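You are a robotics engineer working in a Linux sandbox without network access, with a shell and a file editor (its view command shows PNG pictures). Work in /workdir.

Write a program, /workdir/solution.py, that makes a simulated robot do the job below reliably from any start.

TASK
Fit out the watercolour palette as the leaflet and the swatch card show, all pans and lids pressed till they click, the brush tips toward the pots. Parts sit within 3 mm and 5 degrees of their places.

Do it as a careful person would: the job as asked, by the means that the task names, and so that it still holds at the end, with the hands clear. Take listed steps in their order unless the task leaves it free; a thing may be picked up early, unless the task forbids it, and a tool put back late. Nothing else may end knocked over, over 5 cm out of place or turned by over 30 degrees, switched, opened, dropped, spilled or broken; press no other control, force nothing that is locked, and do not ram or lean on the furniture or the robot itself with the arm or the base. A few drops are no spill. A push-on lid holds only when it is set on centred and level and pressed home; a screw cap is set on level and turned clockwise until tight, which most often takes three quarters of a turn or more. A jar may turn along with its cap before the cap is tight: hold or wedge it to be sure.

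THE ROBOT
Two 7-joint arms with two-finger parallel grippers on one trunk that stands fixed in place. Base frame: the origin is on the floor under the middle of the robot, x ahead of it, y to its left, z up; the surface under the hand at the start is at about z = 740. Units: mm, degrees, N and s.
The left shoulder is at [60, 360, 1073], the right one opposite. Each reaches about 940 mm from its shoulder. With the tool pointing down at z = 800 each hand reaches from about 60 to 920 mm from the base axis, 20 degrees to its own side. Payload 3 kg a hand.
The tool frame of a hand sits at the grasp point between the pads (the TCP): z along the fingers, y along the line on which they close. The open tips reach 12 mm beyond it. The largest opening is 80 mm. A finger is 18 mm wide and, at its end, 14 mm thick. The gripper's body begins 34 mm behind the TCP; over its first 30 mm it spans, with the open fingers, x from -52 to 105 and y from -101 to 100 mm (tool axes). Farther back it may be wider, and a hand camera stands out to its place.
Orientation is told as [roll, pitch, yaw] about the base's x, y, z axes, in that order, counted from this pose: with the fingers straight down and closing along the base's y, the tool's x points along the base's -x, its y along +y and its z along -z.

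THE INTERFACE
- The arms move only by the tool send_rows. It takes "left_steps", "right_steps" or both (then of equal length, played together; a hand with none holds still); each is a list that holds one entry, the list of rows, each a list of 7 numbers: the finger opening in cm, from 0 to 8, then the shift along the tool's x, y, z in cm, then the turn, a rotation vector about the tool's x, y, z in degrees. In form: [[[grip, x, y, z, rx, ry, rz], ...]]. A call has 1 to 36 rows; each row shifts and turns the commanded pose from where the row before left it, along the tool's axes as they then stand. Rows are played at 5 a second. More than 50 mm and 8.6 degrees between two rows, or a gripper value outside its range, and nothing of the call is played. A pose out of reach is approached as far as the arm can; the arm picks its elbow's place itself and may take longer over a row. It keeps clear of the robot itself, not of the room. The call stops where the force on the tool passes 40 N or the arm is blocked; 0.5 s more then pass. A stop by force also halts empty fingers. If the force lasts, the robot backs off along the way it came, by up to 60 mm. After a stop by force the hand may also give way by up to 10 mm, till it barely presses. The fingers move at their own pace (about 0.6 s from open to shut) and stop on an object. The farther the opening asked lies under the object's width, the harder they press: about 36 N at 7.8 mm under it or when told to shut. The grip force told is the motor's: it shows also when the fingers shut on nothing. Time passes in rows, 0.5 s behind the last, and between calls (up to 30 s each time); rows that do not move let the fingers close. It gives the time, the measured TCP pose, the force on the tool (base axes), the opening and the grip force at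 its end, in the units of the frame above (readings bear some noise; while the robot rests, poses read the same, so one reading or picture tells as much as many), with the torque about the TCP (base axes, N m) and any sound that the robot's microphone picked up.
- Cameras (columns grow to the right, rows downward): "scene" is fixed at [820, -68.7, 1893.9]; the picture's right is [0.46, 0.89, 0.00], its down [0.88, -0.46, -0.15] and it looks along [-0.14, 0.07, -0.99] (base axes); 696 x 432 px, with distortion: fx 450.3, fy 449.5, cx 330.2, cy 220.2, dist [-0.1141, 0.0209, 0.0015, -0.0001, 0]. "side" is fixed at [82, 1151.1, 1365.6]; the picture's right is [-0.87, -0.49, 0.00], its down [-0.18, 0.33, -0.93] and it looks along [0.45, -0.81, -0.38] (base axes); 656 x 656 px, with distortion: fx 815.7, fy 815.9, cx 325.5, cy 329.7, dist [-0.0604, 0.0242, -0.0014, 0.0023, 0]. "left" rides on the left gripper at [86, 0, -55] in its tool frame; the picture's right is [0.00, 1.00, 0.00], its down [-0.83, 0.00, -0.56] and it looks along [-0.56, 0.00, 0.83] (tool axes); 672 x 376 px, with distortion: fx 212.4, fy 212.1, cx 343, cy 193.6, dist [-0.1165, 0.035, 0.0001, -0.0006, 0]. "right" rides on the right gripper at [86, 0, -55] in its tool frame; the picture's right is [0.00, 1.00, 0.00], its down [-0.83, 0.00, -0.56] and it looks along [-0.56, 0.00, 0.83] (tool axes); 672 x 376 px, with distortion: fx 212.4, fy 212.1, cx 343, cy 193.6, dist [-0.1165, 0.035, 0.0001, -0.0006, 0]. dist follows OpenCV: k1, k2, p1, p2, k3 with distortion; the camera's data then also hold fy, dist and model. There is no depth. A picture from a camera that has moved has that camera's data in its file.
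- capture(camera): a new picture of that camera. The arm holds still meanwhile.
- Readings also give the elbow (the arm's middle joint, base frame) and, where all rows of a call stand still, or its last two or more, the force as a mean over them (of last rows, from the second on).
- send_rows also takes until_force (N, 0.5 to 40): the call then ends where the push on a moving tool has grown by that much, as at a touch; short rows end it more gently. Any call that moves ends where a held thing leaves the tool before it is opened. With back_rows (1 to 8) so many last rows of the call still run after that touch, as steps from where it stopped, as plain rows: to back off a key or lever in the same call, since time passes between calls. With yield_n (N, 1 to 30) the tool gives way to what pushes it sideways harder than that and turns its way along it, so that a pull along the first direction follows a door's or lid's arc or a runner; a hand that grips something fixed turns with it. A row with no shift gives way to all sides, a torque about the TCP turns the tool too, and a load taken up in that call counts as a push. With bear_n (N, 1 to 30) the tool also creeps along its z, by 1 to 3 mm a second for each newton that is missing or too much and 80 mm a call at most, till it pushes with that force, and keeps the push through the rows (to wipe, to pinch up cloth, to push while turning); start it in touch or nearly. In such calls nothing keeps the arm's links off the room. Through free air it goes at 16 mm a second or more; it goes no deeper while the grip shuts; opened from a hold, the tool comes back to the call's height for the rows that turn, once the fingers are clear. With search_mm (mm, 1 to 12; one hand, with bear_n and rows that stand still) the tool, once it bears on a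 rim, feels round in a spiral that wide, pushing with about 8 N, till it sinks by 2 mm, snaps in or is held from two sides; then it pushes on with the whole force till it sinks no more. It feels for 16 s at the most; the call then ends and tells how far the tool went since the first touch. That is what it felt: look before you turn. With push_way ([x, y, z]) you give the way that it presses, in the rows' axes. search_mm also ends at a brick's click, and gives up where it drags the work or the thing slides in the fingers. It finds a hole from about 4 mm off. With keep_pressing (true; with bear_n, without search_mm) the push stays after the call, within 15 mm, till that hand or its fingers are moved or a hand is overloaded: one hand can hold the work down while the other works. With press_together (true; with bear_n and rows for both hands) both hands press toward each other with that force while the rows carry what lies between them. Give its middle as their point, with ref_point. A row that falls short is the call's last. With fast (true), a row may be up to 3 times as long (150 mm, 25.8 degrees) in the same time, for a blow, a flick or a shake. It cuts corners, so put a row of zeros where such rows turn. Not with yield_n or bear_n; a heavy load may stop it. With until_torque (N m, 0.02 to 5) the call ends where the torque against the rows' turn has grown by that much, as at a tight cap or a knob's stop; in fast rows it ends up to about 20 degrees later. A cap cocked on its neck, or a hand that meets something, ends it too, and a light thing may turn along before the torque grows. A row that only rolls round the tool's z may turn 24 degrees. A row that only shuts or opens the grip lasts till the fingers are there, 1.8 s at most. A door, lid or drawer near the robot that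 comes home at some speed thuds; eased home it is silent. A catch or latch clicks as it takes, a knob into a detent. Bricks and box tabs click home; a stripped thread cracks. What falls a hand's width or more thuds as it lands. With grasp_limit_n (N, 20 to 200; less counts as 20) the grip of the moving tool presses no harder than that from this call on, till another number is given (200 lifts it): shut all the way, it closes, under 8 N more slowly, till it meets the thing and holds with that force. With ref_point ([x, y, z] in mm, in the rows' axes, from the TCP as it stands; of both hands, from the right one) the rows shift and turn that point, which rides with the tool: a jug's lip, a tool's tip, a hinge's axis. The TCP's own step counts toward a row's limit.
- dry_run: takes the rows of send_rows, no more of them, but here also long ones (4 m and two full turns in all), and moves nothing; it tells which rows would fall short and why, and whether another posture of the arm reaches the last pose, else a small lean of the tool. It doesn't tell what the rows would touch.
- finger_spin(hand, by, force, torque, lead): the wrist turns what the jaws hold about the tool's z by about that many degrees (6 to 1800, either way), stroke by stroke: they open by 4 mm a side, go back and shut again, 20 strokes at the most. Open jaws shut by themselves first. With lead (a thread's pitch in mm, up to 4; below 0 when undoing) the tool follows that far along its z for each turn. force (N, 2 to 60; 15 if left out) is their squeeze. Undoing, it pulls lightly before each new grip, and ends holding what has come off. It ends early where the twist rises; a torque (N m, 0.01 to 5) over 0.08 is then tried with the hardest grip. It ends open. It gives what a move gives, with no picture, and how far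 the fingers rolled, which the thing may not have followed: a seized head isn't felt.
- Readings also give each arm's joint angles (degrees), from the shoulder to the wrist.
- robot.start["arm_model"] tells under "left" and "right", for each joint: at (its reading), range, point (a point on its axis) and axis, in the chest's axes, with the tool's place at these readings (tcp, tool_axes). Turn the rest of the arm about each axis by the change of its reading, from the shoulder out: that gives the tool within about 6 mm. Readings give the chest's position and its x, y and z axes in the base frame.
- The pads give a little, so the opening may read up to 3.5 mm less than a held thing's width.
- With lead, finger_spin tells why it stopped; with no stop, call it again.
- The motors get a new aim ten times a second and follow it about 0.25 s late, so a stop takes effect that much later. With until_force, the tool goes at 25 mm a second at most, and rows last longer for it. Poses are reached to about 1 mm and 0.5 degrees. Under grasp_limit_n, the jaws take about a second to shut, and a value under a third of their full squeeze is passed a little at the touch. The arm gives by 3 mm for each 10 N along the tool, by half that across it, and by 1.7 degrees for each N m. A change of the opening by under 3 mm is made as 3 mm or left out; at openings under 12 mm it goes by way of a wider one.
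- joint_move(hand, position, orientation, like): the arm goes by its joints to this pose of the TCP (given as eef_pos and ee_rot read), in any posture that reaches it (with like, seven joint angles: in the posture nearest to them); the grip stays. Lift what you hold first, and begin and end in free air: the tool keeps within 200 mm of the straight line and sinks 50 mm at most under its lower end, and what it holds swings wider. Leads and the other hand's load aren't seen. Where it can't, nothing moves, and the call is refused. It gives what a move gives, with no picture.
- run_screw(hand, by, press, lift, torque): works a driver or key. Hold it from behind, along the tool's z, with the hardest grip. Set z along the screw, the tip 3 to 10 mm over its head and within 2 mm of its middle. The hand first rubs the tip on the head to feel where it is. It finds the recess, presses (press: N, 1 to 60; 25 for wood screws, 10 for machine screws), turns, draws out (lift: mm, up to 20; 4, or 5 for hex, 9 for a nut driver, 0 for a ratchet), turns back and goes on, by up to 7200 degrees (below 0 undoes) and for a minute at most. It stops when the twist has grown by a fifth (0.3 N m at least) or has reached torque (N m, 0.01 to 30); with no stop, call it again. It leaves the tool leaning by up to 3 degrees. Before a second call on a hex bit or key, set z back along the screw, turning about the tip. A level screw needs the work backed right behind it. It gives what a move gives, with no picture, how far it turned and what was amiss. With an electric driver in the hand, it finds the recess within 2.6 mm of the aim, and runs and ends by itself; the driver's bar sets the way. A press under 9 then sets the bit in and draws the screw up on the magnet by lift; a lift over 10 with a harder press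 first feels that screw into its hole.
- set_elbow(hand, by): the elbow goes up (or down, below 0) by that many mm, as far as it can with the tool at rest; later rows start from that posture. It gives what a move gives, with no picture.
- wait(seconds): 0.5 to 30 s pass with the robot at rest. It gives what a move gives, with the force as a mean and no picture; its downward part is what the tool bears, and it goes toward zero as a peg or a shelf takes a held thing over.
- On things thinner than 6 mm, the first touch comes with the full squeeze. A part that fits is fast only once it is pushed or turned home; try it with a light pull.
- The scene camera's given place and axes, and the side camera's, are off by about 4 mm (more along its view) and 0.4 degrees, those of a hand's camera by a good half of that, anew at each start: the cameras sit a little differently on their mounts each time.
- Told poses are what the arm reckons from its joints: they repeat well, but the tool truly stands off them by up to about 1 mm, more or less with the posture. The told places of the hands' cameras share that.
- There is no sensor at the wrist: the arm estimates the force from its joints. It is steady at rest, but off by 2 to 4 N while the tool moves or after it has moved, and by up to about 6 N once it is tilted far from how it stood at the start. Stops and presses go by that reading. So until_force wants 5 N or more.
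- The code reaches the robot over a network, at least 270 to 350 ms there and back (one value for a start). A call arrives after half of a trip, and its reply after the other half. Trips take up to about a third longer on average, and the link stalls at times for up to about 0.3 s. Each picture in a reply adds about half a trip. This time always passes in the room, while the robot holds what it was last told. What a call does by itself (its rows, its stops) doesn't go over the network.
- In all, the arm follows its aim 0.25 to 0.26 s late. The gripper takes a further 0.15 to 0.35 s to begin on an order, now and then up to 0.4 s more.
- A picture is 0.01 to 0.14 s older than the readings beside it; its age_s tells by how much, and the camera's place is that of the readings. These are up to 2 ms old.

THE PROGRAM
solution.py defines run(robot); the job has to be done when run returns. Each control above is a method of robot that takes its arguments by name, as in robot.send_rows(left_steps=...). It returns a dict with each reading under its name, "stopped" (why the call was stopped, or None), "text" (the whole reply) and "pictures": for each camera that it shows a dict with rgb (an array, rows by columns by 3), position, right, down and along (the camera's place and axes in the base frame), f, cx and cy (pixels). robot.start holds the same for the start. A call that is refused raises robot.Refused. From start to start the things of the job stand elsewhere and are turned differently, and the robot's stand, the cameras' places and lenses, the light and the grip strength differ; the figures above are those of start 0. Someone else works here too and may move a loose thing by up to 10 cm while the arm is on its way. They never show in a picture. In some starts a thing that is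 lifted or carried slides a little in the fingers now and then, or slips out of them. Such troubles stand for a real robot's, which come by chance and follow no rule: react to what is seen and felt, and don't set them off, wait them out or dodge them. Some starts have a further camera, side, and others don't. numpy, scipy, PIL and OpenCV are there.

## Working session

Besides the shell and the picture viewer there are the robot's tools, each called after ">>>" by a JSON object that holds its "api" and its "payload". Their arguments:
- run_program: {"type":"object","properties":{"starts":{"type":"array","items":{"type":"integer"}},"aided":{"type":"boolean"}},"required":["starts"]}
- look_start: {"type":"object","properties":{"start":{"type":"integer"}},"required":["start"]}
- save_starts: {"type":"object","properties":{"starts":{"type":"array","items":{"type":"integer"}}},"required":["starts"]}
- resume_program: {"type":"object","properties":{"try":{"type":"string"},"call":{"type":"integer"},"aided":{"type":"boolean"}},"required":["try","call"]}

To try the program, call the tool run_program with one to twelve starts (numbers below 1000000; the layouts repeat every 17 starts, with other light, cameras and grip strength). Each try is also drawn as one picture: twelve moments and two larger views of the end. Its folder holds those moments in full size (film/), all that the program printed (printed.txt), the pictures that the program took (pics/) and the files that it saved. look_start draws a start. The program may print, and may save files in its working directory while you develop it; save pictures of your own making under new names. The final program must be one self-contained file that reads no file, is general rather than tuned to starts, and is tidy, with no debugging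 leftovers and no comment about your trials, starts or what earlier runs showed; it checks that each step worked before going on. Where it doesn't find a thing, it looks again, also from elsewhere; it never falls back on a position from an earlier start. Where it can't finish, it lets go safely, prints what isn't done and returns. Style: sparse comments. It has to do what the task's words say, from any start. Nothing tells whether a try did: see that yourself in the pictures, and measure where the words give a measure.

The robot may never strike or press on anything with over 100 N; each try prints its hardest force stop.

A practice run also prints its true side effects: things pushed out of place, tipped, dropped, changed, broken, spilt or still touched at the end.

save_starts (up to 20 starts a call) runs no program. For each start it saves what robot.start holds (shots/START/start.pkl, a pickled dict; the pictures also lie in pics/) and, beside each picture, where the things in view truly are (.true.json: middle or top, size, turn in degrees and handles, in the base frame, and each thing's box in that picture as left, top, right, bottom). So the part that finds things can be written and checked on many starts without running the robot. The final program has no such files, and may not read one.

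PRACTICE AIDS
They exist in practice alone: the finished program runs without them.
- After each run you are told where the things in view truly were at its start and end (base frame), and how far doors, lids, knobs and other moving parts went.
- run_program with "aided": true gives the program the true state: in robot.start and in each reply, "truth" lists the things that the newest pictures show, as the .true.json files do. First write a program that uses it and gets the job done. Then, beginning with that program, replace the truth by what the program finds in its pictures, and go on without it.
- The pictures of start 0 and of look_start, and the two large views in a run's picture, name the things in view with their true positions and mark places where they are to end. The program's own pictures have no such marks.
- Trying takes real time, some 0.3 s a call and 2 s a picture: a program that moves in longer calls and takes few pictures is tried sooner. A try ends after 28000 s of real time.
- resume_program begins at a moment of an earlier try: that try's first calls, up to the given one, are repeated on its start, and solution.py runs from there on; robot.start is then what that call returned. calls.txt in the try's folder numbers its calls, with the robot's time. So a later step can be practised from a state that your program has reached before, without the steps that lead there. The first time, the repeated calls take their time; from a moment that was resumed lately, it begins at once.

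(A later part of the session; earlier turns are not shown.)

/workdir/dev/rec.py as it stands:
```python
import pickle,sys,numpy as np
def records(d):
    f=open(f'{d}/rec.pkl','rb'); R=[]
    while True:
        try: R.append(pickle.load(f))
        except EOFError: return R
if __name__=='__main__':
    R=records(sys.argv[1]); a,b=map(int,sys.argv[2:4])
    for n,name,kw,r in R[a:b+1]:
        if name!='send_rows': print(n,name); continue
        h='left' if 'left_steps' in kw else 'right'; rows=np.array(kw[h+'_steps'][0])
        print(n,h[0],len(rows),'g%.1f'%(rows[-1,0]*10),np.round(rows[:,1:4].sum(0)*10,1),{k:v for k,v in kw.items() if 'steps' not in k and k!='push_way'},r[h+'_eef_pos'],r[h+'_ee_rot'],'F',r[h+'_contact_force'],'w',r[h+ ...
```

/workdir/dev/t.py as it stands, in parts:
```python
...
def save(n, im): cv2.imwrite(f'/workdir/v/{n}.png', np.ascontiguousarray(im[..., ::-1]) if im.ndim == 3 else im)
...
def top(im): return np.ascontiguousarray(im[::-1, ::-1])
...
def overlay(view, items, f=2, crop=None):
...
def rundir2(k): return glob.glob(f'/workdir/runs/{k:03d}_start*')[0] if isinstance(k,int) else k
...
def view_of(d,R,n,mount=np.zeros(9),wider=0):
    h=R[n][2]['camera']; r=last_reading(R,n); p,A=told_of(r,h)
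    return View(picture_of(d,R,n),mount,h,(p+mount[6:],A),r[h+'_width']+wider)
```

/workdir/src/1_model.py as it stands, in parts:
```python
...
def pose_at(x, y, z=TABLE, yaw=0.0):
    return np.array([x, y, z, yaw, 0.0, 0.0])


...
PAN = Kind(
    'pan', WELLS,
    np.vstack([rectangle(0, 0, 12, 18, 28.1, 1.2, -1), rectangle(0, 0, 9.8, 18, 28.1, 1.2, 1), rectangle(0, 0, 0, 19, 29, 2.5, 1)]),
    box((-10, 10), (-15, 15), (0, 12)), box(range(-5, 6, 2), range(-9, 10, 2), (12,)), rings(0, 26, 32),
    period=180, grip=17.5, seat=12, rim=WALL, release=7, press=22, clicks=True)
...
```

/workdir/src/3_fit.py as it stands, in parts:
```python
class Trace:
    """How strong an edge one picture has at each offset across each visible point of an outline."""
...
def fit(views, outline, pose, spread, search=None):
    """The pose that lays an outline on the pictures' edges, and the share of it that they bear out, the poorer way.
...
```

```bash
cd /workdir; grep -v '^      move' runs/010_start0/log.txt | grep -v '^       \[' | head -150 | cut -c1-230; cat > /tmp/a.py <<'E'
from t import *
d=rundir2(10); R=records(d)
v=view_of(d,R,337)
pose=pose_at(730.51,-0.02,740,-87.9)
print(fit([v],PAN.outline,pose,(2,2,0,4,0,0),(5,5,4)))
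print(fit([v],PAN.outline,pose,(2,2,0,4,0,0)))
t=Trace(v,PAN.outline,pose,4); print(len(t.rows))
a=overlay(v,[(PAN.outline,pose)],2); m=top(cv2.resize(v.free*255,None,fx=2,fy=2))
a=(a*(0.5+0.5*(m[...,None]>0))).astype(np.uint8)
save('a',a)
E
cd dev; PYTHONPATH=. python /tmp/a.py
```

```text
palette [589.01   3.06 740.   270.02   0.     0.  ] 0.44827095973089565
calibrated [589.69  -0.75 740.   270.07   0.     0.  ] [ 1.52  0.37 -2.95 -0.36 -0.04 -0.26 -0.    0.38  0.07] [-1.53  0.01  0.14 -0.19 -0.29 -0.11  0.   -0.38 -0.  ]
leaflet [806.64  -2.55 740.    -1.16   0.     0.  ] 0.5926129387917382
card [833.22 368.68 740.    -7.7    0.     0.  ] 0.6204386438796666
calibrated [589.98   0.41 740.   270.06   0.     0.  ] [ 2.14  0.68 -2.3  -0.35 -0.1  -0.28 -0.15  1.    0.09] [-0.32  0.19  0.17 -0.15 -0.25 -0.1   0.15 -1.    0.06]
  seen brush [715.62 219.19 753.   272.84] 1.35 [0.72 0.66 0.95] 2
  seen brush [755.66 221.3  753.   273.23] 1.24 [0.69 0.61 1.56] 1
  seen brush [ 484.37 -370.43  753.     88.98] 0.39 [0.37 0.11 2.18] 0
  seen brush [ 342.35 -388.98  753.    338.15] 0.37 [0.36 0.18 4.1 ] 0
  seen pot [ 864.94 -421.84  740.      0.  ] 1.26 [0.76 0.67 4.39] 2
  seen pot [ 685.8  -296.18  740.      0.  ] 1.16 [0.73 0.63 4.92] 1
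  seen pot [715.03 -88.66 740.     0.  ] 0.31 [0.25 0.3  5.98] 0
  seen pot [ 653.2  -445.41  740.      0.  ] 0.27 [0.29 0.22 5.92] 0
  seen pot [ 680.91 -456.75  740.      0.  ] 0.24 [0.31 0.2  6.85] 0
  seen pot [ 424.16 -428.35  740.      0.  ] 0.2 [0.21 0.24 6.31] 0
  seen pot [454.55 200.97 740.     0.  ] 0.19 [0.22 0.26 7.15] 0
  seen pot [ 452.69 -428.71  740.      0.  ] 0.09 [0.2  0.15 6.35] 0
  seen pot [ 756.46 -185.51  740.      0.  ] 0.07 [0.2  0.17 7.35] 0
  seen lid [ 665.91 -452.58  740.      0.  ] 1.45 [0.77 0.85 4.22] 2
  seen lid [ 731.46 -102.69  740.      0.  ] 1.23 [0.66 0.81 5.96] 1
  seen lid [463.68 210.55 740.     0.  ] 0.17 [0.2  0.23 6.58] 0
  seen lid [ 750.45 -169.89  740.      0.  ] 0.14 [0.21 0.14 5.53] 0
  seen lid [422.78 -15.33 740.     0.  ] 0.03 [0.24 0.15 9.09] 0
  seen pan [ 577.86 -331.34  740.     94.43] 1.56 [0.81 0.77 0.42] 12
  seen pan [ 515.36 -189.3   740.     39.49] 1.52 [0.74 0.8  0.3 ] 11
  seen pan [ 738.86 -171.61  740.    173.32] 1.45 [0.67 0.79 0.23] 10
  seen pan [719.24  60.7  740.   159.09] 1.45 [0.69 0.78 0.46] 9
  seen pan [ 424.74 -429.98  740.      1.67] 1.41 [0.75 0.7  1.  ] 8
  seen pan [449.65 211.14 740.   144.64] 1.37 [0.78 0.61 0.44] 7
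  seen pan [ 484.23 -269.48  740.     24.27] 1.35 [0.56 0.79 0.16] 6
  seen pan [411.25 -13.75 740.   172.75] 1.33 [0.6  0.76 0.74] 5
  seen pan [ 779.   -357.92  740.     10.34] 1.32 [0.7  0.64 0.52] 4
  seen pan [550.52 244.86 740.    -1.64] 1.27 [0.63 0.66 0.41] 3
  seen pan [692.67 337.24 740.    74.65] 1.21 [0.61 0.62 0.57] 2
  seen pan [464.19 105.93 740.   174.54] 0.83 [0.28 0.56 0.17] 1
    confirm None pan [47, 49] [463.02 105.78 740.   174.4 ] moved [-1.16 -0.15  0.   -0.15] 0.56
  seen pan [432.75 -17.13 740.   172.31] 0.7 [0.49 0.36 3.72] 0
  seen pan [ 931.33 -228.91  740.      0.14] 0.51 [0.2  0.32 0.32] 0
  seen pan [ 978.5  -201.29  740.     -0.97] 0.48 [0.17 0.39 2.  ] 0
  seen pan [ 921.67 -229.62  740.     84.58] 0.4 [0.14 0.27 0.41] 0
  seen pan [ 986.49 -273.71  740.      3.85] 0.39 [0.13 0.32 1.57] 0
  seen pan [ 391.37 -200.86  740.     91.72] 0.35 [0.12 0.24 0.27] 0
  seen pan [ 948.03 -229.3   740.    178.9 ] 0.35 [0.12 0.27 1.07] 0
  seen pan [ 888.93 -223.16  740.     88.83] 0.34 [0.15 0.21 0.37] 0
  seen pan [907.11 243.83 740.    81.4 ] 0.34 [0.18 0.26 2.37] 0
  seen pan [ 355.02 -161.15  740.      0.49] 0.33 [0.14 0.23 1.22] 0
  seen pan [870.55 225.24 740.   175.64] 0.32 [0.18 0.15 0.06] 0
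  seen pan [ 359.82 -491.49  740.     81.37] 0.32 [0.13 0.2  0.08] 0
  seen pan [328.48 212.37 740.    87.17] 0.32 [0.13 0.2  0.15] 0
  seen pan [ 329.39 -135.42  740.     92.11] 0.31 [0.16 0.17 0.52] 0
  seen pan [328.42 338.63 740.    93.42] 0.3 [0.14 0.16 0.14] 0
  seen pan [ 358.25 -185.34  740.     89.81] 0.3 [0.12 0.2  0.58] 0
  seen pan [359.34 329.54 740.    91.09] 0.29 [0.12 0.18 0.22] 0
  seen pan [ 343.14 -159.54  740.    140.39] 0.28 [0.13 0.21 1.49] 0
  seen pan [333.55 314.6  740.   179.65] 0.28 [0.13 0.16 0.28] 0
  seen pan [359.59 316.09 740.    89.57] 0.27 [0.12 0.18 0.86] 0
  seen pan [863.47 226.04 740.   173.23] 0.27 [0.14 0.13 0.08] 0
  seen pan [ 917.56 -514.59  740.     89.86] 0.26 [0.12 0.14 0.22] 0
  seen pan [ 329.33 -148.9   740.     87.42] 0.23 [0.13 0.14 1.17] 0
  seen pan [328.55 326.58 740.    93.09] 0.23 [0.14 0.12 0.86] 0
  seen pan [915.42 222.72 740.     1.46] 0.23 [0.24 0.   0.22] 0
  seen pan [893.32 220.   740.    -0.44] 0.23 [0.23 0.   0.12] 0
  seen pan [884.25 223.29 740.   178.85] 0.17 [0.17 0.   0.04] 0
colours [('red', 0.4, 10.2), ('blue', 0.3, 15.0), ('green', 0.2, 14.4), ('teal', 0.5, 16.8), ('yellow', 1.0, 5.0), ('orange', 0.4, 6.6), ('beige', 0.2, 5.0), ('brown', 0.7, 5.0), ('black', 0.5, 4.5), ('pink', 0.4, 12.5), ('purple'
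colours [('blue', 4.4, 10.2), ('green', 4.9, 10.2)]
colours [('blue', 4.2, 11.3), ('green', 6.0, 11.3)]
colours [('black', 0.9, 16.9), ('red', 1.6, 16.9)]
STEP yellow pan 118.1 Grasp(hand='right', turn=0, lean=0, roll=0, width=np.float64(30.0), goal=array([642.36, 116.46, 752.  , 450.06,   0.  ,   0.  ]))
    confirm yellow pan [52] [ 426.09 -430.2   740.      0.53] moved [ 1.35 -0.22  0.   -1.15] 0.75
    confirm yellow pan [52, 55] [ 426.23 -429.6   739.78    1.32] moved [ 0.14  0.61 -0.22  0.79] 0.69
    gripped 28.8 36.1
    offset [-0.68  0.4  11.68]
    in hand 59 [-1.15  0.45  0.  ] 0.12 0.78
    palette [59] [589.47   0.12 740.32 270.     0.07  -0.  ] 0.6
    in hand 61 [-1.79  0.7   0.  ] 0.49 0.7
    palette [59, 61] [589.37   0.27 740.29 269.99   0.06  -0.04] 0.56
      bear 7 {} [642.45 115.5  769.86  90.2    0.2   -0.2 ] [0.4, -1.0, 6.9] False
    first yellow pan off [ 0.48 -0.26 -0.26]
      reply 64 ['heard: snap']
      bear 22 {} [642.15 115.3  768.76  90.4    0.1   -0.6 ] [0.3, -1.6, 22.6] True
    pressed yellow pan True off [ 0.26 -0.04 -1.36]
TROUBLE Trouble('the hand fell short')
STEP yellow pan 147.0 Grasp(hand='right', turn=0, lean=0, roll=0, width=np.float64(30.0), goal=array([641.89, 116.26, 752.  , 449.99,   0.  ,   0.  ]))
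    confirm yellow pan [69] [641.31 117.44 751.08  90.87] moved [-0.61  0.94  0.    0.47] 0.89
    confirm yellow pan [69, 72] [641.36 117.28 751.33  90.25] moved [ 0.05 -0.16  0.25 -0.63] 0.8
    gripped 28.9 35.9
    offset [ 0.39  0.3  11.33]
      reply 74 ['heard: pop']
    in hand 76 [-0.72  0.42 -0.  ] 0.16 0.73
    palette [76] [588.74   0.28 740.08 270.19   0.11  -0.08] 0.59
    in hand 78 [-0.2   0.29 -0.  ] 0.05 0.8
    palette [76, 78] [588.66   0.12 739.94 270.22   0.15  -0.1 ] 0.56
      bear 7 {} [640.95 117.5  769.66  90.6   -0.6   -0.1 ] [1.7, -0.4, 6.8] False
    first yellow pan off [ 0.8  -0.15 -0.01]
      reply 81 ['heard: snap']
      bear 22 {} [640.95 117.6  768.86  90.5   -0.2   -0.4 ] [0.5, -1.2, 21.6] True
    pressed yellow pan True off [ 0.97 -0.2  -0.81]
TROUBLE Trouble('the hand fell short')
STEP yellow pan 170.7 Grasp(hand='right', turn=0, lean=0, roll=0, width=np.float64(30.0), goal=array([640.71, 116.33, 752.  , 450.22,   0.  ,   0.  ]))
    confirm yellow pan [86] [640.02 117.   751.53  90.95] moved [-0.87 -0.27  0.    0.45] 0.8
    confirm yellow pan [86, 89] [640.13 116.99 751.57  90.93] moved [ 0.11 -0.02  0.04 -0.02] 0.78
    gripped 28.9 35.8
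    offset [-0.17  0.42 11.88]
      reply 91 ['heard: pop']
    in hand 93 [ 0.2   0.45 -0.  ] -1.41 0.82
    palette [93] [587.9   -0.36 739.72 270.47   0.18  -0.11] 0.6
    in hand 95 [-0.17  0.66  0.  ] -1.02 0.71
    palette [93, 95] [587.64  -0.35 739.66 270.43   0.22  -0.15] 0.53
      reply 97 ['heard: snap']
      bear 7 {} [639.35 117.   769.26  90.4   -1.    -0.2 ] [-1.5, -0.5, 7.3] True
    first yellow pan off [ 1.06  0.16 -0.87]
    pressed yellow pan True off [ 1.06  0.16 -0.87]
STEP orange pan 192.2 Grasp(hand='right', turn=0, lean=0, roll=0, width=np.float64(30.0), goal=array([639.47,  89.04, 752.  , 450.43,   0.  ,   0.  ]))
    confirm orange pan [102] [448.86 211.91 740.   143.87] moved [-0.79  0.77  0.   -0.77] 0.84
    confirm orange pan [102, 105] [449.03 211.44 740.77 144.05] moved [ 0.17 -0.47  0.77  0.19] 0.68
    gripped 29.1 36.1
    offset [ 0.32 -1.08  9.38]
    in hand 110 [ 0.54  1.24 -0.  ] 1.25 0.58
    palette [110] [587.93  -0.53 740.   270.6    0.11  -0.07] 0.61
    in hand 112 [ 0.74  0.97 -0.  ] 0.61 0.67
    palette [110, 112] [587.81  -0.43 739.92 270.55   0.14  -0.08] 0.56
      bear 7 {} [639.95  90.2  768.36  90.6   -0.     0.  ] [-0.5, -1.8, 7.4] False
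    first orange pan off [ 0.47 -0.04  0.75]
      bear 22 {} [639.95  90.3  768.26  91.    -0.1   -0.1 ] [-0.7, -0.9, 20.9] False
    pressed orange pan False off [ 0.55 -0.06  0.65]
      reply 117 ['stopped in row 4 (right hand): the held thing left the tool; the commanded pose is now the measured one']
TROUBLE Trouble('stopped in row 4 (right hand): the held thing left the tool; the commanded pose is now the measured one')
STEP orange pan 219.6 Grasp(hand='right', turn=0, lean=0, roll=0, width=np.float64(30.0), goal=array([639.46,  89.06, 752.  , 450.55,   0.  ,   0.  ]))
    confirm orange pan [120] [637.48  89.66 752.87  90.78] moved [-2.02  0.08  0.   -0.22] 0.86
    confirm orange pan [120, 123] [637.09  89.79 752.66  91.13] moved [-0.39  0.13 -0.21  0.35] 0.68
    gripped 28.8 36.4
    offset [-0.35  0.36 11.6 ]
    in hand 127 [-0.07  0.61  0.  ] 0.51 0.78
    palette [127] [586.15  -1.01 739.77 270.86   0.15  -0.04] 0.6
    in hand 129 [-0.09  0.32  0.  ] 0.32 0.72
    palette [127, 129] [586.19  -0.98 739.87 270.85   0.19  -0.08] 0.55
      bear 7 {} [637.55  89.4  770.06  91.2    0.5   -0.1 ] [1.2, -0.5, 7.3] False
    first orange pan off [ 1.15 -0.07  0.21]
      reply 132 ['heard: snap']
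      bear 22 {} [637.65  89.8  768.96  90.9   -0.    -0.3 ] [0.6, -3.7, 21.8] True
    pressed orange pan True off [ 1.45 -0.22 -0.89]
TROUBLE Trouble('the hand fell short')
STEP orange pan 243.0 Grasp(hand='right', turn=0, lean=0, roll=0, width=np.float64(30.0), goal=array([637.37,  88.78, 752.  , 450.85,   0.  ,   0.  ]))
    confirm orange pan [137] [636.43  88.92 751.36  91.47] moved [-1.11 -1.28  0.    0.57] 0.86
    confirm orange pan [137, 140] [636.92  88.28 752.53  91.77] moved [ 0.49 -0.64  1.18  0.3 ] 0.82
    gripped 28.8 36.2
    offset [ 0.17  0.48 11.12]
      reply 143 ['heard: pop']
    in hand 145 [0.32 0.76 0.  ] -0.28 0.79
    palette [145] [585.75  -1.46 739.9  271.03   0.06  -0.01] 0.61Traceback (most recent call last):
  File "/tmp/a.py", line 1, in <module>
    from t import *
  File "/workdir/dev/t.py", line 3, in <module>
    for _f in sorted(glob.glob('/workdir/src/[0-9]*.py')): exec(compile(open(_f).read(), _f, 'exec'))
                                                           ~~~~^^^^^^^^^^^^^^^^^^^^^^^^^^^^^^^^^^^^^^
  File "/workdir/src/1_model.py", line 9, in <module>
    import cv2
ModuleNotFoundError: No module named 'cv2'
```

```bash
cd /workdir/dev; echo $PYTHONPATH; PYTHONPATH=$PYTHONPATH:. python /tmp/a.py
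```

```text
(array([729.95,   4.97, 740.  , -85.94,   0.  ,   0.  ]), 0.0)
(array([730.25,  -0.03, 740.  , -88.21,   0.  ,   0.  ]), 0.0)
38
```

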